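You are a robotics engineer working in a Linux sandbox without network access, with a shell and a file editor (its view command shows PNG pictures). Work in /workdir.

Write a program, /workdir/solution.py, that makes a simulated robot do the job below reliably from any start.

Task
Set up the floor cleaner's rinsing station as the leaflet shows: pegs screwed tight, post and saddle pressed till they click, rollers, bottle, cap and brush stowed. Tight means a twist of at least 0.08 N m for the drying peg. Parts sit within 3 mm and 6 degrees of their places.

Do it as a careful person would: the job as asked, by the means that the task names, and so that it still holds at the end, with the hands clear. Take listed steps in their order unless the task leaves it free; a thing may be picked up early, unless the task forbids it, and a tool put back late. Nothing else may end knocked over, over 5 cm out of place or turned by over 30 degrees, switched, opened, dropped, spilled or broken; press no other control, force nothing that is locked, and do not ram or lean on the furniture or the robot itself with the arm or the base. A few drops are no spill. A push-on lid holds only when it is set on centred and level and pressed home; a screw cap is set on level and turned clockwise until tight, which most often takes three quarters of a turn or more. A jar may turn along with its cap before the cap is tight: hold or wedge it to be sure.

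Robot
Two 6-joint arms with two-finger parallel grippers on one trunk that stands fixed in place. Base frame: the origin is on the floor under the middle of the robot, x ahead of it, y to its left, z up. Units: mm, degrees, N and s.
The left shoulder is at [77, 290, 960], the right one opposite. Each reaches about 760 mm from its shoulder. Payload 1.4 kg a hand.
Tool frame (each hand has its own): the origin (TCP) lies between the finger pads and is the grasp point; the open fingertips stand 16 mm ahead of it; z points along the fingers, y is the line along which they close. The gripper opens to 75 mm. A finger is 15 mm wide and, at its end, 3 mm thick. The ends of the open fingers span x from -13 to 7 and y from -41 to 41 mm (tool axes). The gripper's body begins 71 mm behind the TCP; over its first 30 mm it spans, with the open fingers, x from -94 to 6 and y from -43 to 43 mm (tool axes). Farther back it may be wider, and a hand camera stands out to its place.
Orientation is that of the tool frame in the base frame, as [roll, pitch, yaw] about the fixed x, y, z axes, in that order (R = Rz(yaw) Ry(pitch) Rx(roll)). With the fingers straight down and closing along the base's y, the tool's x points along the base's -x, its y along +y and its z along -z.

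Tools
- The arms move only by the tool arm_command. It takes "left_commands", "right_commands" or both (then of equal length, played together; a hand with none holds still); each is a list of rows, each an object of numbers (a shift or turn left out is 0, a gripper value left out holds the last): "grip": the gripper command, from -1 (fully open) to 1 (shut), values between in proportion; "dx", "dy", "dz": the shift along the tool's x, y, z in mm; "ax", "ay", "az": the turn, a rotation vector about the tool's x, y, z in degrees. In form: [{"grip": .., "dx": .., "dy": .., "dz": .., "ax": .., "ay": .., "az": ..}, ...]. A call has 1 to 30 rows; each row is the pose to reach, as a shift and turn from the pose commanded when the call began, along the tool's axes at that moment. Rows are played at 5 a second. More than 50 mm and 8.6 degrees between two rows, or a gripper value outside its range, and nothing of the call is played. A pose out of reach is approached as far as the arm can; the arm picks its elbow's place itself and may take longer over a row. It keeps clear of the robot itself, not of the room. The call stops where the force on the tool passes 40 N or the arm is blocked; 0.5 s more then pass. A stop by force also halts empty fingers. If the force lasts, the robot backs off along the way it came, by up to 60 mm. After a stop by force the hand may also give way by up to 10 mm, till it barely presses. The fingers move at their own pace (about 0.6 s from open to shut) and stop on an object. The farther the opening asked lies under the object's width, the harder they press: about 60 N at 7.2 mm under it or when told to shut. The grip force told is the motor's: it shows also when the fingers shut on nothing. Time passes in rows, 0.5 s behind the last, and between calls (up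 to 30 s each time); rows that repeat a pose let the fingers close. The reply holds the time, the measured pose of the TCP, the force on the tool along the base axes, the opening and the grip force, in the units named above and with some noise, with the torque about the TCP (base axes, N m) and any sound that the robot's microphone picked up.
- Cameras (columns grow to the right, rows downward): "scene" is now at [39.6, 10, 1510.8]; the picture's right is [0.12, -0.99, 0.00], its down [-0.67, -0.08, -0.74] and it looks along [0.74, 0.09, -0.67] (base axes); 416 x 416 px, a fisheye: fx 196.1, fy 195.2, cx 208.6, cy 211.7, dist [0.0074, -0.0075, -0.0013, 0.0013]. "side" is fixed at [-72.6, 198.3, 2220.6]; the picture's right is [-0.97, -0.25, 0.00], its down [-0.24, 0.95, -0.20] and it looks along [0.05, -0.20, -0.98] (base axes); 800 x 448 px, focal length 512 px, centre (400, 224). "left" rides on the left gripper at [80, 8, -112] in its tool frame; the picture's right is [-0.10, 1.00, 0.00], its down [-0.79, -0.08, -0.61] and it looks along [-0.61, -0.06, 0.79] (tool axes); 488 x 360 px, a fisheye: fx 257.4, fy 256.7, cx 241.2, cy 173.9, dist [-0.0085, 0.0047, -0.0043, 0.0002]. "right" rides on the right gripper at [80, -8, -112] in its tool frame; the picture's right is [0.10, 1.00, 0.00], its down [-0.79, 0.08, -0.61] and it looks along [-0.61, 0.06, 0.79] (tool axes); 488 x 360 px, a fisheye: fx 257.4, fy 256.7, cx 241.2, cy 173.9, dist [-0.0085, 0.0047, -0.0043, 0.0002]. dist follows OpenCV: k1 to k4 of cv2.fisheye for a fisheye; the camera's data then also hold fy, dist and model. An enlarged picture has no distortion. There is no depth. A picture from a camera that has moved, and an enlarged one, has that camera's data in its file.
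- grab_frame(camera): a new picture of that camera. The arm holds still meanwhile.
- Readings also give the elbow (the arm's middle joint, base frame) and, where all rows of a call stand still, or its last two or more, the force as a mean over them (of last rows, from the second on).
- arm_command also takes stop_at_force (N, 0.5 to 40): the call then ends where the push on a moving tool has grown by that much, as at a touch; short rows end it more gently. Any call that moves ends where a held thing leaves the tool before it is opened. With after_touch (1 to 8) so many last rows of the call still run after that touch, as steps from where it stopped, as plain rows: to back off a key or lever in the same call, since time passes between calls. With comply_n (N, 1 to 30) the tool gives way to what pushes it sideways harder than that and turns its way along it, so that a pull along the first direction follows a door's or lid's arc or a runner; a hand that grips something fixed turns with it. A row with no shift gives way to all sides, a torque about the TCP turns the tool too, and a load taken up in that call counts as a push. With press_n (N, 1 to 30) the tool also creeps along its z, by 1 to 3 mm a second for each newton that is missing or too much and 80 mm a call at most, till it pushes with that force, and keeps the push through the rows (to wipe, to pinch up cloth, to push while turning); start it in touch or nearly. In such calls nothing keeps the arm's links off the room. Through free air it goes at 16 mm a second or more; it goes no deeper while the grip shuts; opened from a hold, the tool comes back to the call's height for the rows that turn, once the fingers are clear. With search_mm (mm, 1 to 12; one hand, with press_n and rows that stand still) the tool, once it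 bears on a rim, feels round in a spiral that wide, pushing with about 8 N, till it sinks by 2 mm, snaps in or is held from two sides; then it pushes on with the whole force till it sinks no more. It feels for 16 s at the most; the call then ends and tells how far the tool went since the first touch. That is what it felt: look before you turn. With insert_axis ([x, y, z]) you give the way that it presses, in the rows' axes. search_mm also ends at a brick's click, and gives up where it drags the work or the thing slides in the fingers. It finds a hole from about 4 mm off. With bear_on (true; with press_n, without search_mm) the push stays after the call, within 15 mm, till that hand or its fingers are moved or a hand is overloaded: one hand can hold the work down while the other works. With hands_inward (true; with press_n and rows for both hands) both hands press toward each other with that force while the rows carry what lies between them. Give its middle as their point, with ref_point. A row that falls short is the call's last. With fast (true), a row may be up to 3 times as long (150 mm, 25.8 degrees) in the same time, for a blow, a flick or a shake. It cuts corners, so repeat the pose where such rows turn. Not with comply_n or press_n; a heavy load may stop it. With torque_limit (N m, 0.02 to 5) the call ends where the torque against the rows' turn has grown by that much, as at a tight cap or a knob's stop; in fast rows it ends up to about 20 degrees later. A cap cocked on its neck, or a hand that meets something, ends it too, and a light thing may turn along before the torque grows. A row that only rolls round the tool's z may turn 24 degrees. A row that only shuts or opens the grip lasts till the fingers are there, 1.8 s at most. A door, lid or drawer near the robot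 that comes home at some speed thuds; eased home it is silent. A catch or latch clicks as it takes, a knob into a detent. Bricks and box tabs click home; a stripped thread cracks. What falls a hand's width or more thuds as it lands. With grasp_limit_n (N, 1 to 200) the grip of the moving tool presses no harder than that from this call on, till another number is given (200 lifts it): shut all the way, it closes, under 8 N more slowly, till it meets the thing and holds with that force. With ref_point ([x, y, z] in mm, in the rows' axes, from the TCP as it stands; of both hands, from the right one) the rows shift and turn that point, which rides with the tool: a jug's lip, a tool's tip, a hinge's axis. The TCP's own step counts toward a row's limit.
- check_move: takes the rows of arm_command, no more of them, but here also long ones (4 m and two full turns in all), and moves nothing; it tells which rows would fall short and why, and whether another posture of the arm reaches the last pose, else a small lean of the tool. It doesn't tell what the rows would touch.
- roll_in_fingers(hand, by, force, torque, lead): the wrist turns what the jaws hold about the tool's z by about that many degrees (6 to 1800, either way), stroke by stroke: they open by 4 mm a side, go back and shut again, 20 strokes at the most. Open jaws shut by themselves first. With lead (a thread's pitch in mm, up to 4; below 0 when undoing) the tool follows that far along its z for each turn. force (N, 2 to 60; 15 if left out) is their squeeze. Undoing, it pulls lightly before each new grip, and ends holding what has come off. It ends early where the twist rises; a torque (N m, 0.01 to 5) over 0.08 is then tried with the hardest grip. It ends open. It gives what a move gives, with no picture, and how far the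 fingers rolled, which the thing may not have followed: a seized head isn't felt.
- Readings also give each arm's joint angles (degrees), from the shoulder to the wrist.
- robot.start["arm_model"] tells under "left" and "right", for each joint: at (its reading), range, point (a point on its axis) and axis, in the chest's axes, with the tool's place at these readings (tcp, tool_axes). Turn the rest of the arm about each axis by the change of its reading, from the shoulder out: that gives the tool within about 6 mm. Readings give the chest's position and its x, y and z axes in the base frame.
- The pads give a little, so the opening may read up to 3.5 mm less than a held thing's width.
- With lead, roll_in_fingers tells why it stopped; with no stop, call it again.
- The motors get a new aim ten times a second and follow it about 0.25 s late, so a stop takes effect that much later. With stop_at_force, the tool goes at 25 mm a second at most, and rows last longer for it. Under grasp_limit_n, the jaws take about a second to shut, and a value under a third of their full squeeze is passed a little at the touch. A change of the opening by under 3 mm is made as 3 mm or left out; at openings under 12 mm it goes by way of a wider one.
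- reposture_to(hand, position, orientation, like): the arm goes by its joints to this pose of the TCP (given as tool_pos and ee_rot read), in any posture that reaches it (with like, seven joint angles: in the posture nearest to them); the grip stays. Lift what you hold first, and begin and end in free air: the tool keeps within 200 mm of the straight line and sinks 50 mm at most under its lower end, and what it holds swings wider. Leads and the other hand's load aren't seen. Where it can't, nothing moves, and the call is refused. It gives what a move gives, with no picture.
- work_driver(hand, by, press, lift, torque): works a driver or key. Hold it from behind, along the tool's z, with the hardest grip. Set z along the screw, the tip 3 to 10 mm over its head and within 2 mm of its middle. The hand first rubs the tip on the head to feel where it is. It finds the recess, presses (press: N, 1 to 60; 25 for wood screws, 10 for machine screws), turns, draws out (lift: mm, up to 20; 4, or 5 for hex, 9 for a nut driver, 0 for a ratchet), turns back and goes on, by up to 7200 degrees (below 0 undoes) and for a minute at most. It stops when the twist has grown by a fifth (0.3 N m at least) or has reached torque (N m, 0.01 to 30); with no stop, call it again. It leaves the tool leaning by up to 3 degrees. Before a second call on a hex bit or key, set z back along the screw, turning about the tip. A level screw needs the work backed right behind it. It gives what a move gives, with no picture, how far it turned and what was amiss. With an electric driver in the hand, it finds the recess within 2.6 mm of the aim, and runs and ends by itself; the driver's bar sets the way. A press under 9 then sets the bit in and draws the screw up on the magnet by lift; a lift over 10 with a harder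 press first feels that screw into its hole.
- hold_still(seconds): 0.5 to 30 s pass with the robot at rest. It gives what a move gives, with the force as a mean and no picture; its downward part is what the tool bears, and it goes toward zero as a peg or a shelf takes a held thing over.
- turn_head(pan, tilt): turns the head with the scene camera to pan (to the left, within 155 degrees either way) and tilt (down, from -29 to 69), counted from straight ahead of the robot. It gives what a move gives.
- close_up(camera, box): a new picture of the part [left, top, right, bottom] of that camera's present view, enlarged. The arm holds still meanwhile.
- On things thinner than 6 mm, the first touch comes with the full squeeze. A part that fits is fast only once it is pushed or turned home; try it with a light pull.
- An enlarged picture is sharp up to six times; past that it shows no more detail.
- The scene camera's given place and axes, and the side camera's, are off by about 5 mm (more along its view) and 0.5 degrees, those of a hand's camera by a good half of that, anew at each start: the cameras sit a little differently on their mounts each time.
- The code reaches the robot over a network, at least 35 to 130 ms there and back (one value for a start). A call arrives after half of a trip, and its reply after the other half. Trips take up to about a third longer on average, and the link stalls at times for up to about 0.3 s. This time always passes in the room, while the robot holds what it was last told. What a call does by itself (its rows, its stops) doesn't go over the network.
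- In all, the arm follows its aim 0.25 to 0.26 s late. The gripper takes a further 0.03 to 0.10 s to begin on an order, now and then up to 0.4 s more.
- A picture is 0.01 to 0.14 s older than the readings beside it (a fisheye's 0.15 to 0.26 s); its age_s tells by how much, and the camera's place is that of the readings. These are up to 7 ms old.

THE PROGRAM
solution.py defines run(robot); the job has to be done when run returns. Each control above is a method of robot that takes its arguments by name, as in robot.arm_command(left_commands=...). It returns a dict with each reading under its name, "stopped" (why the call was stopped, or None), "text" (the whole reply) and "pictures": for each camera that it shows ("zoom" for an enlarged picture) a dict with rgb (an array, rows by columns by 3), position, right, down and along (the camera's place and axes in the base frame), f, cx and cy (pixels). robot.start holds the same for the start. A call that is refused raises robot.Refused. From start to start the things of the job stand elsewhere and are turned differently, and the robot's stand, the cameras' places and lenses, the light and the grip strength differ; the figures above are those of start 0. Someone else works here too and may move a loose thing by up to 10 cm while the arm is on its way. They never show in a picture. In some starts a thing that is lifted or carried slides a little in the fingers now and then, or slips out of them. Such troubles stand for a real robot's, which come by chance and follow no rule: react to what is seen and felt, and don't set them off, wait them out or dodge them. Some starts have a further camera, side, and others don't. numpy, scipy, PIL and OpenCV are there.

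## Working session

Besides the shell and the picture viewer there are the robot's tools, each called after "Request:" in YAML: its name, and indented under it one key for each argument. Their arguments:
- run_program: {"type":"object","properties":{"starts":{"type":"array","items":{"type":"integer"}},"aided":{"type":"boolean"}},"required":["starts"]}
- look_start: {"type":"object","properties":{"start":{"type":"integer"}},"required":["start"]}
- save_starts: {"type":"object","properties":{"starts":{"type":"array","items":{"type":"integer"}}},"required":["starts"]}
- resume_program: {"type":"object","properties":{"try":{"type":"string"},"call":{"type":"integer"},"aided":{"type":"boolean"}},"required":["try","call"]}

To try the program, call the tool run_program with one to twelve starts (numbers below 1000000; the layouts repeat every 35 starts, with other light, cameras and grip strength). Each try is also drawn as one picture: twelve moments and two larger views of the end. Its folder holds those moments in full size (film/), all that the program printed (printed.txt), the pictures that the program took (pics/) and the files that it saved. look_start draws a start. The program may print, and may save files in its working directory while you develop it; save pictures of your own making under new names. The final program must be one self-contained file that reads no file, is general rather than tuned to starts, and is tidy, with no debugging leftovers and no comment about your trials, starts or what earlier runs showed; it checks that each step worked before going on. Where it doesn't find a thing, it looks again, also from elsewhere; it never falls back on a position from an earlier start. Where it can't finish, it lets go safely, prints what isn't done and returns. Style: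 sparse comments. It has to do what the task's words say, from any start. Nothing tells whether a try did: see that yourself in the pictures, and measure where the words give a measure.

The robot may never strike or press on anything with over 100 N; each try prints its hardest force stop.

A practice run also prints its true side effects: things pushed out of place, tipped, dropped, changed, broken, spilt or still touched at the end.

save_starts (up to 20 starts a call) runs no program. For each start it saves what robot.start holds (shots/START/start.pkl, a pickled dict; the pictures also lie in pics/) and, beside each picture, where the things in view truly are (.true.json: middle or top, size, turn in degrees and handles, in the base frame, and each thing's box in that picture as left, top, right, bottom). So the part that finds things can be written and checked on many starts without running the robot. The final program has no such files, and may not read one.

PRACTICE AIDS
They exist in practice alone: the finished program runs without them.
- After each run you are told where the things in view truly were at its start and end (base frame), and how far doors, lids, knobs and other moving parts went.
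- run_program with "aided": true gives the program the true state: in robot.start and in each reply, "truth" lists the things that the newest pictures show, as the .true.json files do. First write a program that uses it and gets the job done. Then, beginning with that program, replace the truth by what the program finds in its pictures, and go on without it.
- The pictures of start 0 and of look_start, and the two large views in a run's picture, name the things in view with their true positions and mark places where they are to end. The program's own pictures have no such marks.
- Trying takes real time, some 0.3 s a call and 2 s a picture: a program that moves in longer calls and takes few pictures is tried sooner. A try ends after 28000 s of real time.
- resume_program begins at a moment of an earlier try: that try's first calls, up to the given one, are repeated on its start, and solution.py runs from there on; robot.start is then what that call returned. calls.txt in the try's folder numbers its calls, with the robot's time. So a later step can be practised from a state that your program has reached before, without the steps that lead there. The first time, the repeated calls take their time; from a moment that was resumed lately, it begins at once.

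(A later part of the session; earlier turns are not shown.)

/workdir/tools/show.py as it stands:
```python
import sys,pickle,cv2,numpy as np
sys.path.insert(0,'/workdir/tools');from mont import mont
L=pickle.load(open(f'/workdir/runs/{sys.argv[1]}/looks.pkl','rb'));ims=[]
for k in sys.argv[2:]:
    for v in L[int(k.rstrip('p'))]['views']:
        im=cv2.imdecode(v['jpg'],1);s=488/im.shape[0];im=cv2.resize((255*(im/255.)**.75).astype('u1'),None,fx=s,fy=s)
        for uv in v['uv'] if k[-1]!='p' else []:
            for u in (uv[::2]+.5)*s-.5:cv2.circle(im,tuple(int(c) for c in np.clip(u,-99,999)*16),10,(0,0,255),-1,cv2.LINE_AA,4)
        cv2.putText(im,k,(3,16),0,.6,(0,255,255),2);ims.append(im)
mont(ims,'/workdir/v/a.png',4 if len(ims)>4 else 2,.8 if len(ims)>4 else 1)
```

Request:
run_program:
  starts: [35,1,2,4,5,6,7,8,9,12]
  aided: true

```text
start 35: the program ran to its end; ended at 1145 s after 816 calls; force stops 0; side effects: none; picture: runs/014_start35/film.png
truly, at the start (base frame, mm): station foot middle [422.0, 8.0, 765.0], turned -92.0 degrees; rinsing trough middle [326.0, 301.0, 765.0], turned -87.0 degrees; scrubbing plate middle [418.0, 306.0, 770.0], turned -87.0 degrees; long roller middle [608.0, -124.0, 809.0], turned 88.0 degrees; long roller middle [555.0, -392.0, 813.0], turned -5.0 degrees; small floor wash bottle middle [448.0, -286.0, 803.0], turned -128.0 degrees; measuring cap middle [356.0, -356.0, 755.0], turned 143.0 degrees; cleaning brush middle [468.0, -365.0, 811.0], turned -90.0 degrees; parking post middle [555.0, 241.0, 759.0], turned -9.0 degrees; parking saddle middle [530.0, 374.0, 760.0], turned 40.0 degrees; drying peg middle [362.0, -224.0, 790.0], turned -90.0 degrees; drying peg middle [362.0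, -290.0, 790.0], turned -90.0 degrees; parts tray middle [444.0, 308.0, 746.0], turned -87.0 degrees; parts tray middle [467.0, -315.0, 752.0], turned -90.0 degrees
truly, at the end (base frame, mm): station foot middle [422.0, 8.0, 765.0], turned -92.0 degrees; rinsing trough middle [354.0, 11.0, 779.0], turned -92.0 degrees; scrubbing plate middle [354.0, 11.0, 788.0], turned -92.0 degrees; long roller middle [484.0, -86.0, 842.0], turned 90.0 degrees; long roller middle [489.0, 98.0, 842.0], turned 11.0 degrees; small floor wash bottle middle [426.0, 55.0, 817.0], turned -134.0 degrees; measuring cap middle [426.0, 56.0, 870.0], turned -171.0 degrees; cleaning brush middle [350.0, -25.0, 810.0], turned -78.0 degrees; parking post middle [490.0, 6.0, 821.0], turned 88.0 degrees; parking saddle middle [490.0, 6.0, 893.0], turned 88.0 degrees; drying peg middle [489.0, 98.0, 806.0], turned -52.0 degrees; drying peg middle [483.0, -86.0, 806.0], turned -73.0 degrees

start 1: the program ran to its end; ended at 888 s after 629 calls; force stops 0; side effects: none; picture: runs/014_start1/film.png
truly, at the start (base frame, mm): station foot middle [371.0, 40.0, 765.0], turned 162.0 degrees; rinsing trough middle [298.0, 436.0, 765.0], turned 86.0 degrees; scrubbing plate middle [371.0, 412.0, 770.0], turned -97.0 degrees; long roller middle [626.0, -228.0, 809.0], turned -79.0 degrees; long roller middle [490.0, -333.0, 813.0], turned -88.0 degrees; small floor wash bottle middle [404.0, -203.0, 803.0], turned -90.0 degrees; measuring cap middle [364.0, -269.0, 755.0], turned -169.0 degrees; cleaning brush middle [404.0, -315.0, 811.0], turned -90.0 degrees; parking post middle [502.0, 347.0, 759.0], turned -166.0 degrees; parking saddle middle [533.0, 418.0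, 760.0], turned -86.0 degrees; drying peg middle [297.0, -175.0, 790.0], turned -90.0 degrees; drying peg middle [297.0, -241.0, 790.0], turned -90.0 degrees; parts tray middle [402.0, -265.0, 752.0], turned -90.0 degrees; parts tray middle [397.0, 409.0, 746.0], turned -97.0 degrees; leaflet middle [739.0, 80.0, 873.0], turned -104.0 degrees
truly, at the end (base frame, mm): station foot middle [371.0, 40.0, 765.0], turned 162.0 degrees; rinsing trough middle [392.0, 104.0, 779.0], turned -18.0 degrees; scrubbing plate middle [393.0, 103.0, 788.0], turned 162.0 degrees; long roller middle [264.0, 8.0, 842.0], turned -19.0 degrees; long roller middle [440.0, -50.0, 842.0], turned -59.0 degrees; small floor wash bottle middle [414.0, 23.0, 817.0], turned -19.0 degrees; measuring cap middle [415.0, 23.0, 870.0], turned -97.0 degrees; cleaning brush middle [327.0, 53.0, 825.0], turned -15.0 degrees; parking post middle [350.0, -25.0, 821.0], turned -18.0 degrees; parking saddle middle [350.0, -25.0, 893.0], turned -18.0 degrees; drying peg middle [439.0, -49.0, 806.0], turned -80.0 degrees; drying peg middle [264.0, 7.0, 806.0], turned -39.0 degrees; parts tray middle [397.0, 409.0, 746.0], turned -97.0 degrees

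start 2: the program ran to its end; ended at 1141 s after 857 calls; force stops 1, the hardest at 40 N; side effects: none; picture: runs/014_start2/film.png
truly, at the start (base frame, mm): station foot middle [466.0, -12.0, 765.0], turned -98.0 degrees; rinsing trough middle [333.0, 310.0, 765.0], turned -94.0 degrees; scrubbing plate middle [407.0, 310.0, 770.0], turned -90.0 degrees; long roller middle [586.0, -265.0, 813.0], turned -12.0 degrees; long roller middle [559.0, -379.0, 813.0], turned -92.0 degrees; small floor wash bottle middle [440.0, -308.0, 803.0], turned 80.0 degrees; measuring cap middle [353.0, -345.0, 755.0], turned 82.0 degrees; cleaning brush middle [453.0, -371.0, 811.0], turned -92.0 degrees; parking post middle [639.0, 264.0, 755.0], turned -4.0 degrees; parking saddle middle [540.0, 369.0, 760.0], turned -176.0 degrees; drying peg middle [350.0, -228.0, 790.0], turned -92.0 degrees; drying peg middle [348.0, -294.0, 790.0], turned -92.0 degrees; parts tray middle [452.0, -321.0, 752.0], turned -92.0 degrees; parts tray middle [433.0, 310.0, 746.0], turned -90.0 degrees
truly, at the end (base frame, mm): station foot middle [470.0, -16.0, 765.0], turned -96.0 degrees; rinsing trough middle [403.0, -10.0, 779.0], turned 84.0 degrees; scrubbing plate middle [404.0, -10.0, 788.0], turned -96.0 degrees; long roller middle [525.0, -114.0, 842.0], turned 4.0 degrees; long roller middle [543.0, 69.0, 842.0], turned -101.0 degrees; small floor wash bottle middle [477.0, 28.0, 817.0], turned 105.0 degrees; measuring cap middle [477.0, 29.0, 870.0], turned 104.0 degrees; cleaning brush middle [468.0, -62.0, 825.0], turned -34.0 degrees; parking post middle [538.0, -23.0, 821.0], turned 84.0 degrees; parking saddle middle [538.0, -23.0, 893.0],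 turned 85.0 degrees; drying peg middle [525.0, -114.0, 806.0], turned -75.0 degrees; drying peg middle [543.0, 69.0, 806.0], turned -97.0 degrees; parts tray middle [433.0, 310.0, 746.0], turned -90.0 degrees; parts tray middle [452.0, -321.0, 752.0], turned -92.0 degrees

start 4: the program ran to its end; ended at 1172 s after 787 calls; force stops 0; side effects: none; picture: runs/014_start4/film.png
truly, at the start (base frame, mm): station foot middle [350.0, -10.0, 765.0], turned 11.0 degrees; rinsing trough middle [279.0, 295.0, 765.0], turned -86.0 degrees; scrubbing plate middle [371.0, 302.0, 770.0], turned -86.0 degrees; long roller middle [544.0, -264.0, 813.0], turned 114.0 degrees; long roller middle [534.0, -355.0, 813.0], turned 32.0 degrees; small floor wash bottle middle [386.0, -289.0, 803.0], turned 56.0 degrees; measuring cap middle [341.0, -381.0, 755.0], turned 150.0 degrees; cleaning brush middle [411.0, -358.0, 811.0], turned -91.0 degrees; parking post middle [521.0, 348.0, 759.0], turned 178.0 degrees; parking saddle middle [471.0, 272.0, 760.0], turned -28.0 degrees; drying peg middle [307.0, -215.0, 790.0], turned -91.0 degrees; drying peg middle [305.0, -281.0, 790.0], turned -91.0 degrees; parts tray middle [410.0, -308.0, 752.0], turned -91.0 degrees; parts tray middle [397.0, 304.0, 746.0], turned -86.0 degrees
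truly, at the end (base frame, mm): station foot middle [349.0, -9.0, 765.0], turned 12.0 degrees; rinsing trough middle [364.0, -76.0, 779.0], turned 12.0 degrees; scrubbing plate middle [365.0, -76.0, 788.0], turned -168.0 degrees; long roller middle [426.0, 74.0, 842.0], turned 133.0 degrees; long roller middle [246.0, 34.0, 842.0], turned 113.0 degrees; small floor wash bottle middle [304.0, -16.0, 817.0], turned -49.0 degrees; measuring cap middle [304.0, -16.0, 870.0], turned -88.0 degrees; cleaning brush middle [394.0, 2.0, 825.0], turned -48.0 degrees; parking post middle [335.0, 58.0, 821.0], turned 12.0 degrees; parking saddle middle [335.0, 58.0, 893.0], turned 13.0 degrees; drying peg middle [426.0, 73.0, 806.0], turned -69.0 degrees; parts tray middle [410.0, -308.0, 752.0], turned -91.0 degrees; parts tray middle [396.0, 304.0, 746.0], turned -86.0 degrees

start 5: the program ran to its end; ended at 1054 s after 714 calls; force stops 0; side effects: none; picture: runs/014_start5/film.png
truly, at the start (base frame, mm): station foot middle [413.0, 119.0, 765.0], turned -88.0 degrees; rinsing trough middle [334.0, 415.0, 765.0], turned -90.0 degrees; scrubbing plate middle [426.0, 415.0, 770.0], turned -90.0 degrees; long roller middle [615.0, -34.0, 809.0], turned -142.0 degrees; long roller middle [539.0, -299.0, 813.0], turned 87.0 degrees; small floor wash bottle middle [407.0, -196.0, 803.0], turned -126.0 degrees; measuring cap middle [498.0, -200.0, 755.0], turned 104.0 degrees; cleaning brush middle [454.0, -265.0, 811.0], turned -90.0 degrees; parking post middle [514.0, 358.0, 759.0], turned 153.0 degrees; parking saddle middle [522.0, 470.0, 767.0], turned -90.0 degrees; drying peg middle [347.0, -125.0, 790.0], turned -90.0 degrees; drying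 peg middle [347.0, -191.0, 790.0], turned -90.0 degrees; parts tray middle [452.0, 415.0, 746.0], turned -90.0 degrees; parts tray middle [452.0, -215.0, 752.0], turned -90.0 degrees
truly, at the end (base frame, mm): station foot middle [412.0, 119.0, 765.0], turned -88.0 degrees; rinsing trough middle [344.0, 116.0, 779.0], turned 92.0 degrees; scrubbing plate middle [344.0, 117.0, 788.0], turned 92.0 degrees; long roller middle [481.0, 30.0, 842.0], turned -129.0 degrees; long roller middle [473.0, 214.0, 842.0], turned 55.0 degrees; small floor wash bottle middle [413.0, 164.0, 817.0], turned -46.0 degrees; measuring cap middle [413.0, 164.0, 870.0], turned -167.0 degrees; cleaning brush middle [417.0, 73.0, 825.0], turned -48.0 degrees; parking post middle [480.0, 122.0, 821.0], turned 92.0 degrees; parking saddle middle [480.0, 122.0, 893.0], turned -88.0 degrees; drying peg middle [473.0, 214.0, 806.0], turned -46.0 degrees; drying peg middle [480.0, 30.0, 806.0], turned -68.0 degrees; parts tray middle [452.0, 415.0, 746.0], turned -90.0 degrees

start 6: the program ran to its end; ended at 1085 s after 753 calls; force stops 0; side effects: none; picture: runs/014_start6/film.png
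truly, at the start (base frame, mm): station foot middle [489.0, 102.0, 765.0], turned -101.0 degrees; rinsing trough middle [375.0, 439.0, 765.0], turned -95.0 degrees; scrubbing plate middle [500.0, 448.0, 770.0], turned -97.0 degrees; long roller middle [607.0, -118.0, 813.0], turned -27.0 degrees; long roller middle [563.0, -257.0, 813.0], turned -173.0 degrees; small floor wash bottle middle [508.0, -168.0, 803.0], turned 11.0 degrees; measuring cap middle [390.0, -299.0, 755.0], turned -2.0 degrees; cleaning brush middle [504.0, -265.0, 811.0], turned -90.0 degrees; parking post middle [609.0, 348.0, 759.0], turned -18.0 degrees; parking saddle middle [594.0, 447.0, 760.0], turned 84.0 degrees; drying peg middle [397.0, -125.0, 790.0], turned -90.0 degrees; drying peg middle [397.0, -191.0, 790.0], turned -90.0 degrees; parts tray middle [502.0, -215.0, 752.0], turned -90.0 degrees; parts tray middle [493.0, 429.0, 746.0], turned -95.0 degrees
truly, at the end (base frame, mm): station foot middle [488.0, 102.0, 765.0], turned -101.0 degrees; rinsing trough middle [421.0, 115.0, 779.0], turned 79.0 degrees; scrubbing plate middle [422.0, 115.0, 788.0], turned -101.0 degrees; long roller middle [534.0, 0.0, 842.0], turned 19.0 degrees; long roller middle [569.0, 180.0, 842.0], turned -145.0 degrees; small floor wash bottle middle [498.0, 147.0, 817.0], turned 41.0 degrees; measuring cap middle [499.0, 148.0, 870.0], turned 79.0 degrees; cleaning brush middle [482.0, 57.0, 825.0], turned -61.0 degrees; parking post middle [555.0, 89.0, 821.0], turned 79.0 degrees; parking saddle middle [555.0, 89.0, 893.0], turned 78.0 degrees; drying peg middle [569.0, 180.0, 806.0], turned -61.0 degrees; drying peg middle [533.0, 0.0, 806.0], turned -57.0 degrees; parts tray middle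 [493.0, 429.0, 746.0], turned -95.0 degrees

start 7: the program ran to its end; ended at 999 s after 777 calls; force stops 0; side effects: none; picture: runs/014_start7/film.png
truly, at the start (base frame, mm): station foot middle [441.0, -13.0, 765.0], turned -3.0 degrees; rinsing trough middle [334.0, 291.0, 765.0], turned -91.0 degrees; scrubbing plate middle [426.0, 289.0, 770.0], turned -91.0 degrees; long roller middle [653.0, -260.0, 809.0], turned 137.0 degrees; long roller middle [502.0, -363.0, 813.0], turned 17.0 degrees; small floor wash bottle middle [448.0, -279.0, 803.0], turned -108.0 degrees; measuring cap middle [324.0, -364.0, 755.0], turned 154.0 degrees; cleaning brush middle [435.0, -341.0, 811.0], turned -90.0 degrees; parking post middle [555.0, 276.0, 759.0], turned 168.0 degrees; parking saddle middle [523.0, 342.0, 767.0], turned -91.0 degrees; drying peg middle [328.0, -202.0, 790.0], turned -90.0 degrees; drying peg middle [328.0, -268.0, 790.0], turned -90.0 degrees; parts tray middle [433.0, -291.0, 752.0], turned -90.0 degrees; parts tray middle [452.0, 289.0, 746.0], turned -91.0 degrees
truly, at the end (base frame, mm): station foot middle [437.0, -12.0, 765.0], turned -2.0 degrees; rinsing trough middle [435.0, -80.0, 779.0], turned -2.0 degrees; scrubbing plate middle [435.0, -80.0, 788.0], turned 178.0 degrees; long roller middle [531.0, 49.0, 842.0], turned 156.0 degrees; long roller middle [348.0, 56.0, 842.0], turned 96.0 degrees; small floor wash bottle middle [392.0, -8.0, 817.0], turned 154.0 degrees; measuring cap middle [392.0, -6.0, 870.0], turned -161.0 degrees; cleaning brush middle [484.0, -11.0, 825.0], turned -42.0 degrees; parking post middle [440.0, 56.0, 821.0], turned -2.0 degrees; parking saddle middle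 [440.0, 56.0, 893.0], turned 177.0 degrees; drying peg middle [348.0, 55.0, 806.0], turned -63.0 degrees; drying peg middle [532.0, 49.0, 806.0], turned -102.0 degrees; parts tray middle [433.0, -291.0, 752.0], turned -90.0 degrees

start 8: the program ran to its end; ended at 1093 s after 768 calls; force stops 0; side effects: none; picture: runs/014_start8/film.png
truly, at the start (base frame, mm): station foot middle [516.0, 49.0, 765.0], turned -89.0 degrees; rinsing trough middle [387.0, 371.0, 765.0], turned -94.0 degrees; scrubbing plate middle [479.0, 364.0, 770.0], turned -94.0 degrees; long roller middle [613.0, -169.0, 813.0], turned 93.0 degrees; long roller middle [575.0, -287.0, 813.0], turned 140.0 degrees; small floor wash bottle middle [367.0, -300.0, 803.0], turned 115.0 degrees; measuring cap middle [433.0, -339.0, 755.0], turned -173.0 degrees; cleaning brush middle [499.0, -308.0, 811.0], turned -86.0 degrees; parking post middle [589.0, 329.0, 759.0], turned -98.0 degrees; parking saddle middle [629.0, 417.0, 760.0], turned -180.0 degrees; drying peg middle [382.0, -176.0, 790.0], turned -86.0 degrees; drying peg middle [387.0, -242.0, 790.0], turned -86.0 degrees; parts tray middle [505.0, 362.0, 746.0], turned -94.0 degrees; parts tray middle [493.0, -258.0, 752.0], turned -86.0 degrees
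truly, at the end (base frame, mm): station foot middle [515.0, 50.0, 765.0], turned -89.0 degrees; rinsing trough middle [447.0, 49.0, 779.0], turned 91.0 degrees; scrubbing plate middle [448.0, 49.0, 788.0], turned -89.0 degrees; long roller middle [582.0, -41.0, 842.0], turned 116.0 degrees; long roller middle [578.0, 142.0, 842.0], turned -147.0 degrees; small floor wash bottle middle [517.0, 97.0, 817.0], turned 117.0 degrees; measuring cap middle [518.0, 97.0, 870.0], turned -166.0 degrees; cleaning brush middle [518.0, 3.0, 825.0], turned -48.0 degrees; parking post middle [583.0, 51.0, 821.0], turned 91.0 degrees; parking saddle middle [583.0, 51.0, 893.0], turned 91.0 degrees; drying peg middle [578.0, 143.0, 806.0], turned -30.0 degrees; drying peg middle [581.0, -41.0, 806.0], turned -28.0 degrees; parts tray middle [505.0, 362.0, 746.0], turned -94.0 degrees

start 9: the program ran to its end; ended at 1255 s after 786 calls; force stops 0; side effects: none; picture: runs/014_start9/film.png
truly, at the start (base frame, mm): station foot middle [379.0, -56.0, 765.0], turned -88.0 degrees; rinsing trough middle [328.0, 325.0, 765.0], turned -96.0 degrees; scrubbing plate middle [463.0, 305.0, 770.0], turned 78.0 degrees; long roller middle [620.0, -189.0, 809.0], turned -12.0 degrees; long roller middle [581.0, -434.0, 813.0], turned -101.0 degrees; small floor wash bottle middle [483.0, -329.0, 803.0], turned -113.0 degrees; measuring cap middle [353.0, -450.0, 755.0], turned 151.0 degrees; cleaning brush middle [454.0, -415.0, 811.0], turned -90.0 degrees; parking post middle [570.0, 231.0, 759.0], turned 170.0 degrees; parking saddle middle [578.0, 323.0, 760.0], turned -16.0 degrees; drying peg middle [347.0, -275.0, 790.0], turned -90.0 degrees; drying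 peg middle [347.0, -341.0, 790.0], turned -90.0 degrees; parts tray middle [452.0, -365.0, 752.0], turned -90.0 degrees; parts tray middle [446.0, 314.0, 746.0], turned -96.0 degrees
truly, at the end (base frame, mm): station foot middle [379.0, -57.0, 765.0], turned -88.0 degrees; rinsing trough middle [311.0, -58.0, 779.0], turned 92.0 degrees; scrubbing plate middle [312.0, -59.0, 788.0], turned -88.0 degrees; long roller middle [446.0, -147.0, 842.0], turned 13.0 degrees; long roller middle [441.0, 37.0, 842.0], turned -8.0 degrees; small floor wash bottle middle [380.0, -10.0, 817.0], turned -88.0 degrees; measuring cap middle [379.0, -9.0, 870.0], turned -129.0 degrees; cleaning brush middle [383.0, -103.0, 825.0], turned -27.0 degrees; parking post middle [447.0, -55.0, 821.0], turned 91.0 degrees; parking saddle middle [447.0, -55.0, 893.0], turned 91.0 degrees; drying peg middle [440.0, 37.0, 806.0], turned -48.0 degrees; drying peg middle [445.0, -147.0, 806.0], turned -49.0 degrees; parts tray middle [452.0, -365.0, 752.0], turned -90.0 degrees

start 12: the program ran to its end; ended at 635 s after 387 calls; force stops 0; side effects: station post on the floor; picture: runs/014_start12/film.png
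truly, at the start (base frame, mm): station foot middle [287.0, -98.0, 765.0], turned 102.0 degrees; rinsing trough middle [259.0, 221.0, 765.0], turned -92.0 degrees; scrubbing plate middle [351.0, 217.0, 770.0], turned -92.0 degrees; long roller middle [452.0, -346.0, 813.0], turned -121.0 degrees; long roller middle [462.0, -494.0, 813.0], turned 0.0 degrees; small floor wash bottle middle [336.0, -352.0, 803.0], turned 172.0 degrees; measuring cap middle [323.0, -450.0, 755.0], turned 19.0 degrees; cleaning brush middle [374.0, -470.0, 811.0], turned -87.0 degrees; parking post middle [504.0, 149.0, 759.0], turned 4.0 degrees; parking saddle middle [504.0, 271.0, 760.0], turned 132.0 degrees; drying peg middle [261.0, -336.0, 790.0], turned -87.0 degrees; drying peg middle [264.0, -402.0, 790.0], turned -87.0 degrees; parts tray middle [377.0, 216.0, 746.0], turned -92.0 degrees; parts tray middle [370.0, -421.0, 752.0], turned -87.0 degrees; leaflet middle [689.0, -67.0, 873.0], turned -93.0 degrees
truly, at the end (base frame, mm): station foot middle [286.0, -116.0, 765.0], turned 98.0 degrees; rinsing trough middle [353.0, -107.0, 779.0], turned -82.0 degrees; scrubbing plate middle [353.0, -107.0, 788.0], turned -82.0 degrees; long roller middle [452.0, -346.0, 813.0], turned -121.0 degrees; long roller middle [463.0, -494.0, 813.0], turned 0.0 degrees; small floor wash bottle middle [336.0, -352.0, 803.0], turned 172.0 degrees; measuring cap middle [323.0, -450.0, 755.0], turned 19.0 degrees; cleaning brush middle [374.0, -470.0, 811.0], turned -87.0 degrees; parking post middle [-99.0, -544.0, 15.0], turned 143.0 degrees; parking saddle middle [405.0, 235.0, 764.0], turned 99.0 degrees; drying peg middle [235.0, -215.0, 806.0], turned -63.0 degrees; drying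 peg middle [210.0, -33.0, 806.0], turned -1.0 degrees; parts tray middle [370.0, -421.0, 752.0], turned -87.0 degrees
```

```bash
cd /workdir; cat > tools/sum.sh <<'E'
#!/bin/sh
for d in /workdir/runs/$1_start*; do echo "== $(basename $d)"; awk '/^STEP/{s=$2} /Looking again|TROUBLE|UNDONE \[.+\]|survey:| NO |heard: *[^ s]|push|Traceback|Not done/{print s": "$0}' $d/dev.txt | cut -c1-${2:-170}; done
E
chmod +x tools/sum.sh; tools/sum.sh 014
```

```text
== 014_start1
== 014_start12
5:    [343] heard: thud, thud
5:  look33 [345] t619 r post NO poH17 poS4 d [0.0, 0.0, 0.0, 0.0, 0.0, 0.0] arm [-0.7, 0.4, 0.9] 0.2 host [] cpu0.1
5: Looking again: the parking post did not stay where it was put
5:   survey: drying peg [205.5  -20.94 806.49] -> [210. -33. 806.] [0. 0. 1.]
5:   survey: drying peg [ 243.62 -200.84  806.6 ] -> [ 235. -215.  806.] [0. 0. 1.]
5:   survey: station foot [287.07 -97.75 765.  ] -> [ 286. -116.  765.] [0. 0. 1.]
5:   survey: parking saddle [504. 271. 760.] -> [405. 235. 764.] [ 0.99  0.16 -0.03]
5:   survey: lost parking post
5: Looking again: cannot find the parking post
5: Looking again: cannot find the parking post
5: Looking again: cannot find the parking post
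5: Looking again: cannot find the parking post
5: Looking again: cannot find the parking post
5: UNDONE [5, 6, 7, 8, 9, 10, 11]
== 014_start2
6: Looking again: the left arm was stopped: stopped in row 16 (left hand): the force on the tool passed its limit at 40 N (the readings are from after the stop); the comm
6:   survey: drying peg [540.57  72.18 806.29] -> [543.  69. 806.] [0. 0. 1.]
6:   survey: parking post [532.85 -19.58 821.48] -> [538. -23. 821.] [0. 0. 1.]
6:   survey: station foot [465.04 -10.72 764.99] -> [470. -16. 765.] [0. 0. 1.]
7: Looking again: the roller is not home yet
== 014_start35
11:    [723] heard: thud
11: Looking again: the right arm was stopped: stopped in row 6 (right hand): the held thing left the tool; the commanded pose is now the measured one
11:   survey: tray [447.48 312.2  746.  ] -> [444. 308. 746.] [0. 0. 1.]
11:   survey: brush [422.35 -36.76 984.02] -> [350. -25. 810.] [-0.98 -0.21  0.07]
11:  look69 [745] t1015 l brush NO brH13 brS28 d [0.0, 0.0, 0.0, 0.0, 0.0, 0.0] arm [1.8, 2.9, -2.2] 0.5 host [] cpu0.1
11: Looking again: the brush is not where it was
11:   survey: lost tray
11:  look70 [762] t1044 l brush NO brH13 brS32 d [0.0, 0.0, 0.0, 0.0, 0.0, 0.0] arm [0.0, 0.0, 0.0] 0.0 host [] cpu0.1
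11: Looking again: the brush is not where it was
11:  look71 [779] t1073 l brush NO brH12 brS28 d [0.0, 0.0, 0.0, 0.0, 0.0, 0.0] arm [0.0, 0.0, 0.0] 0.0 host [] cpu0.1
11: Looking again: the brush is not where it was
11:  look72 [796] t1103 l brush NO brH12 brS31 d [0.0, 0.0, 0.0, 0.0, 0.0, 0.0] arm [0.0, 0.0, 0.0] 0.0 host [] cpu0.1
11: Looking again: the brush is not where it was
11:  look73 [813] t1132 l brush NO brH13 brS30 d [0.0, 0.0, 0.0, 0.0, 0.0, 0.0] arm [0.0, 0.0, 0.0] 0.0 host [] cpu0.1
11: Looking again: the brush is not where it was
11: UNDONE [11]
== 014_start4
6: Looking again: the parking saddle does not go in
== 014_start5
== 014_start6
== 014_start7
7: Looking again: the right arm was stopped: stopped in row 4 (right hand): the held thing left the tool; the commanded pose is now the measured one
7:   survey: roller [ 524.49 -283.51  886.09] -> [ 506. -357.  813.] [0. 0. 1.]
8: Looking again: the roller is not home yet
== 014_start8
7: Looking again: the roller is not home yet
== 014_start9
3: Looking again: the drying peg is not home yet
11:   survey: lost tray
```

```bash
cd /workdir; sed -n '/STEP 5 /,/Looking again/p' runs/014_start12/dev.txt | cut -c1-200; sed -n '325,345p' runs/014_start12/calls.txt | cut -c1-150; echo; sed -n '/STEP 6 /,/Looking again/p' runs/014_start2/dev.txt | cut -c1-200; echo; grep -h -B1 -A1 'heard: snap' runs/014*/dev.txt | grep press | cut -c1-100
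```

```text
STEP 5 parking post 312
 look30 [317] t576 r post ok poH77 poS63 d [-1.9, 0.2, 0.0, 0.1, -0.1, -0.1] arm [-3.5, -1.0, -4.5] 0.8 host [] cpu0.1
 look31 [335] t609 r post* ok trH39 trS54 poH74 poS67 d [0.3, -1.1, 3.7, -5.6, -2.7, 8.9] arm [-0.9, -3.8, -1.2] 0.8 host [0.2] cpu0.4
 look32 [340] t614 r post* ok trH55 trS54 poH72 poS66 d [-0.1, -0.1, 0.0, -0.1, -0.1, 0.1] arm [0.0, -0.9, -0.2] 0.2 host [0.2] cpu0.4
   [343] heard: thud, thud
 look33 [345] t619 r post NO poH17 poS4 d [0.0, 0.0, 0.0, 0.0, 0.0, 0.0] arm [-0.7, 0.4, 0.9] 0.2 host [] cpu0.1
Looking again: the parking post did not stay where it was put
STEP 5 parking post 355
Looking again: cannot find the parking post
STEP 5 parking post 363
Looking again: cannot find the parking post
STEP 5 parking post 371
Looking again: cannot find the parking post
STEP 5 parking post 379
Looking again: cannot find the parking post
STEP 5 parking post 387
Looking again: cannot find the parking post
325 590.2 s arm_command
326 596.0 s arm_command
327 599.2 s arm_command
328 604.8 s arm_command
329 605.8 s arm_command
330 606.5 s arm_command
331 607.3 s arm_command
332 608.1 s arm_command
333 608.9 s arm_command
334 609.0 s close_up
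335 609.0 s close_up
336 612.0 s arm_command
337 612.8 s arm_command
338 613.6 s arm_command
339 613.7 s close_up
340 613.8 s close_up
341 616.1 s arm_command
342 617.1 s arm_command
343 618.9 s arm_command
344 619.0 s close_up
345 619.0 s close_up

STEP 6 parking saddle 493
 look42 [498] t729 l saddle ok saH72 saS56 d [-0.5, -2.4, -0.1, -0.2, 0.2, -0.3] arm [1.5, -3.1, -2.0] 0.2 host [] cpu0.1
 look43 [516] t748 l saddle* ok foS66 foW73 poH64 poW71 saH63 saW69 d [3.7, -0.1, 0.5, -0.3, -0.3, -0.0] arm [-2.5, -0.2, 2.6] 0.2 host [0.5, 0.2] cpu0.7
 look44 [523] t753 l saddle* ok foS66 foW68 poH71 poW70 saH63 saW61 d [-0.0, -0.0, 0.0, -0.1, 0.0, -0.1] arm [1.7, 2.3, 0.3] 0.3 host [0.2, 0.1] cpu0.7
   level 4.5 height 10.0 [-1.03 -0.13] [-0.3  0.5  0.9]
   wiggled, height 5.2
   level -3 height 1.3 [0.   0.05] [-0.1  0.6  1.7]
   press 6 [-3.36  2.02  6.49] [-12.  11. -40.   5.   5.  -0.] 
   press 11 [-2.04  0.7  11.41] [-34.  32. -83.  11.  13.  -0.] 
   press 16 [-2.07  0.26 16.8 ] [ -57.   51. -118.   16.   19.   -1.] 
   press 20 [-2.72  1.08 22.01] [ -79.   67. -143.   20.   25.   -2.] 
   press 23 [ 0.18  0.91 21.68] [ -93.   83. -153.   24.   28.   -2.] 
   [537] STOPPED stopped in row 6 (left hand): the arm was blocked; the commanded pose is now the measured one
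   [539] STOPPED stopped in row 16 (left hand): the force on the tool passed its limit at 40 N (the readings are from after the stop); the commanded pose is now the measured one
Looking again: the left arm was stopped: stopped in row 16 (left hand): the force on the tool passed its limit at 40 N (the readings are from after the stop); the commanded pose is now the measured on
STEP 6 parking saddle 554
 look45 [565] t814 l saddle* ok foS66 foW69 poH63 poW66 saH66 saW65 d [0.1, 0.1, -0.0, -0.1, 6.8, 0.1] arm [-0.7, -0.2, -0.0] 0.1 host [0.7, 0.4] cpu0.7
 look46 [570] t818 l saddle* ok foS67 foW67 poH73 poW64 saH62 saW61 d [0.0, -0.0, -0.2, -0.0, -0.1, -0.1] arm [-0.2, -0.9, 0.8] 0.1 host [0.3, 0.1] cpu0.8
   level 4.5 height 11.5 [ 0.37 -2.3 ] [-0.3  0.9  2.1]
   wiggled, height 10.0
 look47 [585] t834 l saddle* ok foS66 foW71 poH66 poW68 saH63 saW62 d [-0.2, 0.1, 0.2, 0.1, 0.1, 0.2] arm [0.0, 0.3, -0.2] 0.1 host [0.6, 0.2] cpu0.7
 look48 [593] t839 l saddle* ok foS67 foW68 poH73 poW65 saH62 saW62 d [0.1, -0.1, -0.2, -0.0, -0.1, -0.2] arm [-0.1, 0.2, -0.4] 0.1 host [0.4, 0.1] cpu0.7
   level 4.5 height 9.3 [ 0.59 -0.34] [-6.2  3.9  3.3]
   wiggled, height 7.3
   level -3 height 1.1 [ 0.04 -0.13] [-3.2  1.9  1.7]
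   press 6 [-1.08  0.78  6.53] [-15.  15. -46.   6.   7.  -0.] 
   press 11 [-2.04  1.2  11.39] [-31.  30. -83.  11.  13.  -0.] 
   [601] heard: snap
   press 16 [ 0.96 -1.48 16.09] [ -51.   50. -118.   16.   18.   -0.] snap
 look49 [607] t859 l saddle ok foS69 foW65 poH75 poW74 saH69 saS60 saW58 d [1.1, 0.3, 0.0, 0.7, 2.9, 0.3] arm [1.4, -0.2, 0.6] 0.2 host [0.1, 0.3] cpu0.3
   SEATED parking saddle True [-0.31  0.03  0.44] [-0.09  0.1 ]
STEP 7 roller 607
 look50 [615] t873 r roller ok roH62 roS57 d [-0.5, 0.3, 0.2, -0.1, 0.3, 0.1] arm [2.9, 3.5, -2.9] 0.9 host [] cpu0.1
 look51 [634] t895 r roller* ok foS63 foW61 peW73 roH57 roS75 roW54 d [0.4, 0.0, -1.6, 0.0, 0.2, 0.0] arm [-2.1, 0.4, -4.0] 0.7 host [0.6, 0.3] cpu0.8
 look52 [639] t898 r roller* ok foS62 foW61 peW74 roH57 roS71 roW56 d [0.0, 0.0, -0.3, 0.0, -0.5, 0.0] arm [-0.1, 0.5, 1.3] 0.2 host [0.8, 0.1] cpu0.8
   level 70 height 73.3 [ 1.18 -0.39] [5.6 7.1 1.8]
   wiggled, height 69.5
   level -3 height 0.1 [-1.94  1.25] [ 0.8 -0.2 -1. ]
 look53 [652] t916 r roller ok foS62 foW65 roH56 roW53 d [1.1, 1.9, -0.1, -0.0, 0.5, 0.5] arm [1.2, -0.3, 1.5] 0.3 host [0.3, 0.0] cpu0.3
   SEATED roller True [-3.98 -1.69  0.02] [ 0.09 -0.22]
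Looking again: the roller is not home yet

   press 11 [-0.83  0.48 11.77] [-13.  24. -46.  10.   2.   1.] 
   press 16 [ 0.55 -0.49 17.07] [-24.  37. -66.  14.   3.   0.] snap
   press 11 [-2.2  -0.13  9.68] [ -8.  15. -46.  10.   2.   1.] 
   press 16 [ 2.51  1.5  19.06] [-23.  28. -75.  15.   4.   0.] snap
   press 11 [-3.8   1.78 12.96] [-44.  34. -79.   9.  12.  -1.] 
   press 16 [-1.4   1.34 18.21] [ -71.   56. -108.   15.   19.   -1.] snap
   press 11 [-2.04  1.2  11.39] [-31.  30. -83.  11.  13.  -0.] 
   press 16 [ 0.96 -1.48 16.09] [ -51.   50. -118.   16.   18.   -0.] snap
   press 11 [-2.68  1.52 11.34] [-39.  28. -63.   8.  11.  -2.] 
   press 16 [-0.41 -0.18 17.4 ] [-65.  52. -92.  14.  18.  -2.] snap
   press 11 [-1.15  1.02  9.85] [-27.  25. -63.   9.  10.  -1.] 
   press 16 [-2.22  0.92 18.02] [ -50.   47. -100.   15.   17.   -1.] snap
   press 11 [-1.2   0.86 10.91] [-29.  18. -41.   7.  10.   3.] 
   press 16 [ 1.32 -0.69 15.78] [-47.  26. -55.   9.  14.   3.] snap
   press 11 [-1.57  1.3  11.18] [-22.  19. -40.   6.   8.   2.] 
   press 16 [-2.81  1.93 18.16] [-42.  32. -61.  10.  13.   3.] snap
   press 11 [-1.81  0.2  11.79] [-39.  21. -49.   5.  11.  -1.] 
   press 16 [ 0.39 -0.52 14.58] [-67.  33. -73.   9.  18.  -2.] snap
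   press 11 [ 0.69 -0.29 12.62] [-18.   7. -31.   2.   5.  -0.] 
   press 16 [-0.83  0.45 13.91] [-25.  10. -42.   3.   8.  -0.] snap
   press 11 [-3.6   1.06 12.53] [-44.  16. -68.   5.  13.  -1.] 
   press 16 [-1.23  0.66 16.96] [ -78.   32. -104.    9.   21.   -1.] snap
   press 11 [-2.41  1.2  11.95] [-46.  19. -81.   6.  14.  -0.] 
   press 16 [-3.46  1.53 18.26] [ -74.   33. -114.    9.   22.   -0.] snap
   press 11 [ 0.65 -0.74  9.61] [-13.   6. -46.   8.   5.   2.] 
   press 16 [ 1.88  1.15 16.52] [-23.  13. -73.  13.   8.   3.] snap
   press 11 [-4.29  2.52  7.89] [ -9.   6. -24.   2.   3.   0.] 
   press 16 [ 2.05 -1.44 20.25] [-43.  30. -56.   8.  12.   0.] snap
   press 11 [-0.82 -0.64 11.7 ] [-43.  25. -72.   7.  13.  -1.] 
   press 16 [-0.2   0.45 15.95] [ -69.   37. -102.   10.   19.   -2.] snap
   press 11 [-3.25  1.81 10.38] [-34.  19. -67.   6.  12.  -1.] 
   press 16 [ 0.14 -0.62 17.01] [ -66.   42. -109.   12.   20.   -1.] snap
   press 11 [-1.53  1.15 11.76] [-28.  29. -60.   7.   9.  -2.] 
   press 16 [-1.55  0.19 17.74] [-47.  47. -86.  12.  14.  -3.] snap
   press 11 [-3.98  0.69 13.  ] [-28.  32. -68.   9.  10.  -1.] 
   press 16 [ 1.73 -1.5  16.45] [-46.  41. -90.  13.  15.  -3.] snap
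```

```bash
cd /workdir; for s in 35 1 2 4 5 6 7 8 9 12; do echo -n "$s: "; awk '/stroke/{printf "%d ", $4*100; t=$2} /SEATED drying/{printf "(%d) %s | ",t, $4}' runs/014_start$s/dev.txt; echo; done; grep -h 'SEATED roller' runs/014*/dev.txt; ls runs/014_start12 runs/014_start12/film
```

```text
35: 12 12 2 5 5 7 0 8 17 14 (1140) True | 2 -3 3 2 5 4 4 9 5 14 11 (1260) True | 
1: 4 2 2 1 4 6 12 3 -2 15 18 (1260) True | 0 10 5 4 4 6 4 4 8 15 12 (1260) True | 
2: 12 8 13 15 10 8 5 8 8 14 1 26 15 (1190) True | 5 7 9 5 10 6 6 10 6 10 15 21 (1380) True | 
4: 11 8 6 8 1 5 4 9 2 22 8 9 22 15 (1620) True | 1 5 1 7 6 3 8 15 8 22 15 (1260) True | 
5: 13 5 7 5 13 7 3 11 4 19 19 (1260) True | 2 6 7 10 8 4 2 6 9 14 14 (1260) True | 
6: 7 8 -2 4 4 5 8 1 3 20 9 21 8 19 12 (1740) True | 10 4 4 15 9 10 7 6 15 10 5 1 15 11 (1230) True | 
7: 3 3 7 4 6 2 11 0 5 15 14 (1260) True | 8 2 14 6 1 10 9 20 18 18 16 (1205) True | 
8: 7 4 -10 9 -5 18 9 4 -1 24 18 (1260) True | 4 11 5 7 0 11 9 -1 8 5 10 14 20 (1320) True | 
9: 5 9 9 3 7 8 0 5 4 14 9 17 9 21 11 17 (1860) False | 20 14 14 14 14 23 16 9 19 18 (1140) True | 5 6 2 3 4 0 6 4 2 18 14 (1260) True | 
12: 6 4 10 7 -6 6 1 1 6 21 21 (1260) True | 1 4 2 0 4 1 4 7 -3 16 10 15 16 (1500) True | 
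   SEATED roller True [-0.5   0.31 -0.59] [1.04 0.15]
   SEATED roller True [ 0.36 -0.66 -0.5 ] [0.57 0.28]
   SEATED roller True [-3.98 -1.69  0.02] [ 0.09 -0.22]
   SEATED roller True [-0.23 -0.85 -0.86] [0.28 0.25]
   SEATED roller True [-0.24  0.23 -0.93] [0.61 0.17]
   SEATED roller True [ 0.32 -1.14 -1.07] [ 0.39 -0.04]
   SEATED roller True [-0.36  0.03 -0.16] [ 0.46 -0.23]
   SEATED roller True [-0.97 -0.53 -1.17] [0.17 0.4 ]
   SEATED roller True [-0.32  1.2  -0.82] [0.19 0.17]
   SEATED roller True [-2.77 -0.71 -0.7 ] [ 0.65 -0.39]
   SEATED roller True [ 0.08  0.92 -0.7 ] [0.13 0.08]
   SEATED roller True [ 0.5  -0.26 -0.94] [0.19 0.14]
   SEATED roller True [-0.63  0.13 -0.53] [ 0.12 -0.05]
   SEATED roller True [-0.44  0.72 -1.26] [0.5  0.33]
   SEATED roller True [-2.23  3.61 -0.32] [ 0.06 -0.15]
   SEATED roller True [-0.6  0.4 -1.5] [0.24 0.15]
   SEATED roller True [-2.97 -1.02  0.26] [ 0.1  -0.26]
   SEATED roller True [ 0.62  0.08 -1.31] [0.33 0.12]
   SEATED roller True [-0.14 -0.31 -0.25] [0.09 0.09]
   SEATED roller True [-0.18  0.25 -1.04] [0.36 0.28]
   SEATED roller True [-0.07  0.23 -0.54] [0.35 0.19]
runs/014_start12:
calls.txt
dev.txt
film
film.png
looks.pkl
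pics
printed.txt
solution.py
surveys.pkl

runs/014_start12/film:
00_0s.png
01_24s.png
02_48s.png
03_88s.png
04_113s.png
05_143s.png
06_184s.png
07_239s.png
08_299s.png
09_421s.png
10_533s.png
11_635s.png
```

```bash
cd /workdir; python3 tools/show.py 014_start12 30 31 32 33; sed -n '316,326p' runs/014_start12/calls.txt | cut -c1-150;  grep -h 'stroke' runs/014_start9/dev.txt | cut -c1-130 | head -28
```

```text
316 576.1 s close_up
317 576.2 s close_up
318 577.3 s arm_command
319 578.1 s arm_command
320 580.0 s arm_command
321 580.9 s arm_command
322 581.7 s arm_command
323 582.5 s arm_command
324 588.3 s arm_command
325 590.2 s arm_command
326 596.0 s arm_command
   stroke 60 twist 0.05 0.05 [-0.9  1.   4.3  0.6 -0.1  0.1] [-1.2 -0.3 -4.4] 16.8 
   stroke 180 twist 0.09 0.07 [-1.5  1.1  0.8 -0.2  0.  -0.1] [-3.  -4.9  0.6] 16.9 
   stroke 300 twist 0.09 0.07 [-1.1  0.5  0.8  0.2 -0.3  0.4] [-2.6 -3.7  0.4] 16.9 
   stroke 420 twist 0.03 0.02 [-0.5  0.9  2.1  0.2  0.1  0. ] [-2.6 -2.   0.2] 16.9 
   stroke 540 twist 0.07 0.05 [-0.8  0.7  0.7  0.2  0.2  0.2] [-3.8 -4.2  0.4] 16.9 
   stroke 660 twist 0.08 0.07 [-0.1  0.9  1.1  0.1  0.1  0.1] [-1.4 -3.1 -0.4] 16.9 
   stroke 780 twist 0.00 -0.01 [-0.7  0.9  0.7  0.   0.4  0.1] [-2.  -3.1 -0.3] 16.9 
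   stroke 900 twist 0.05 0.04 [-1.1  0.4  3.9  0.2  0.3  0.2] [-2.9 -3.3  0.6] 16.9 
   stroke 1020 twist 0.04 0.04 [-1.3  0.7  3.   0.3 -0.1  0.1] [-0.3 -1.1  1.4] 17.1 
   stroke 1140 twist 0.14 0.13 [ 0.1  0.8  0.3 -0.  -0.   0.5] [-2.4 -4.5  0.5] 16.9 
   stroke 1260 twist 0.09 0.06 [ 0.6  0.9  4.6 -0.2  0.   0.8] [-6.6 -9.2 -0.8] 16.9 
   stroke 1380 twist 0.17 0.19 [-0.4  1.4  6.5  0.3 -0.6  0.6] [6.  4.8 1.8] 16.9 
   stroke 1500 twist 0.09 0.08 [-1.6  0.8 -1.1  0.1  0.1  0.8] [-0.8 -1.2  0.7] 16.9 
   stroke 1620 twist 0.21 0.17 [-1.9  1.1 -0.3  0.1  0.4  0.9] [-6.9 -7.2  0.3] 16.9 
   stroke 1740 twist 0.11 0.10 [ 0.4  0.1 -0.1  0.1  0.3  0.7] [-2.6 -2.8 -1.3] 16.9 
   stroke 1860 twist 0.17 0.16 [-0.3  0.7  5.5  0.3 -0.5  0.9] [-1.7 -2.7 -0.2] 16.9 
   stroke 60 twist 0.20 0.20 [ 1.2 -3.6  3.3 -0.9 -0.   1.4] [-2.7 -0.3  1. ] 16.8 
   stroke 180 twist 0.14 0.14 [ 1.4 -4.2  4.  -1.   0.   0.7] [-1.9  0.2  0.7] 16.9 
   stroke 300 twist 0.14 0.14 [ 1.  -2.4  4.4 -0.9  0.1  0.9] [-2.4  0.7  0.6] 16.9 
   stroke 420 twist 0.14 0.13 [0.7 0.3 0.8 0.1 0.5 1.3] [-2.1  0.7  0.6] 17.1 
   stroke 540 twist 0.14 0.14 [ 0.4 -0.6  2.  -0.2 -0.1  1. ] [-1.9  1.3  0.4] 16.9 
   stroke 660 twist 0.23 0.23 [ 1.1  0.1  2.4 -0.3  0.3  1.3] [-1.6 -0.2  1.3] 17.1 
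   stroke 780 twist 0.16 0.15 [ 0.6 -0.2  1.8 -0.3  0.5  1.3] [-2.3  1.1  0.7] 17.1 
   stroke 900 twist 0.09 0.09 [ 0.2 -2.2  2.7 -0.4  0.2  1.1] [-2.9  1.5  0.1] 17.1 
   stroke 1020 twist 0.19 0.19 [ 1.1 -1.7  2.7 -0.4  0.2  1. ] [-2.9  1.2  1.1] 17.1 
   stroke 1140 twist 0.18 0.18 [ 1.3 -2.7  4.9 -0.8 -0.4  0.4] [ 2.5 -2.6  0.8] 16.9 
   stroke 60 twist 0.05 0.05 [ 2.7 -1.6  3.8 -0.2 -0.9  0.4] [1.1 1.1 0.2] 16.8 
   stroke 180 twist 0.06 0.06 [ 1.9 -0.8  1.7 -0.2 -0.6  0.2] [1.4 0.8 1.7] 17.1 
```

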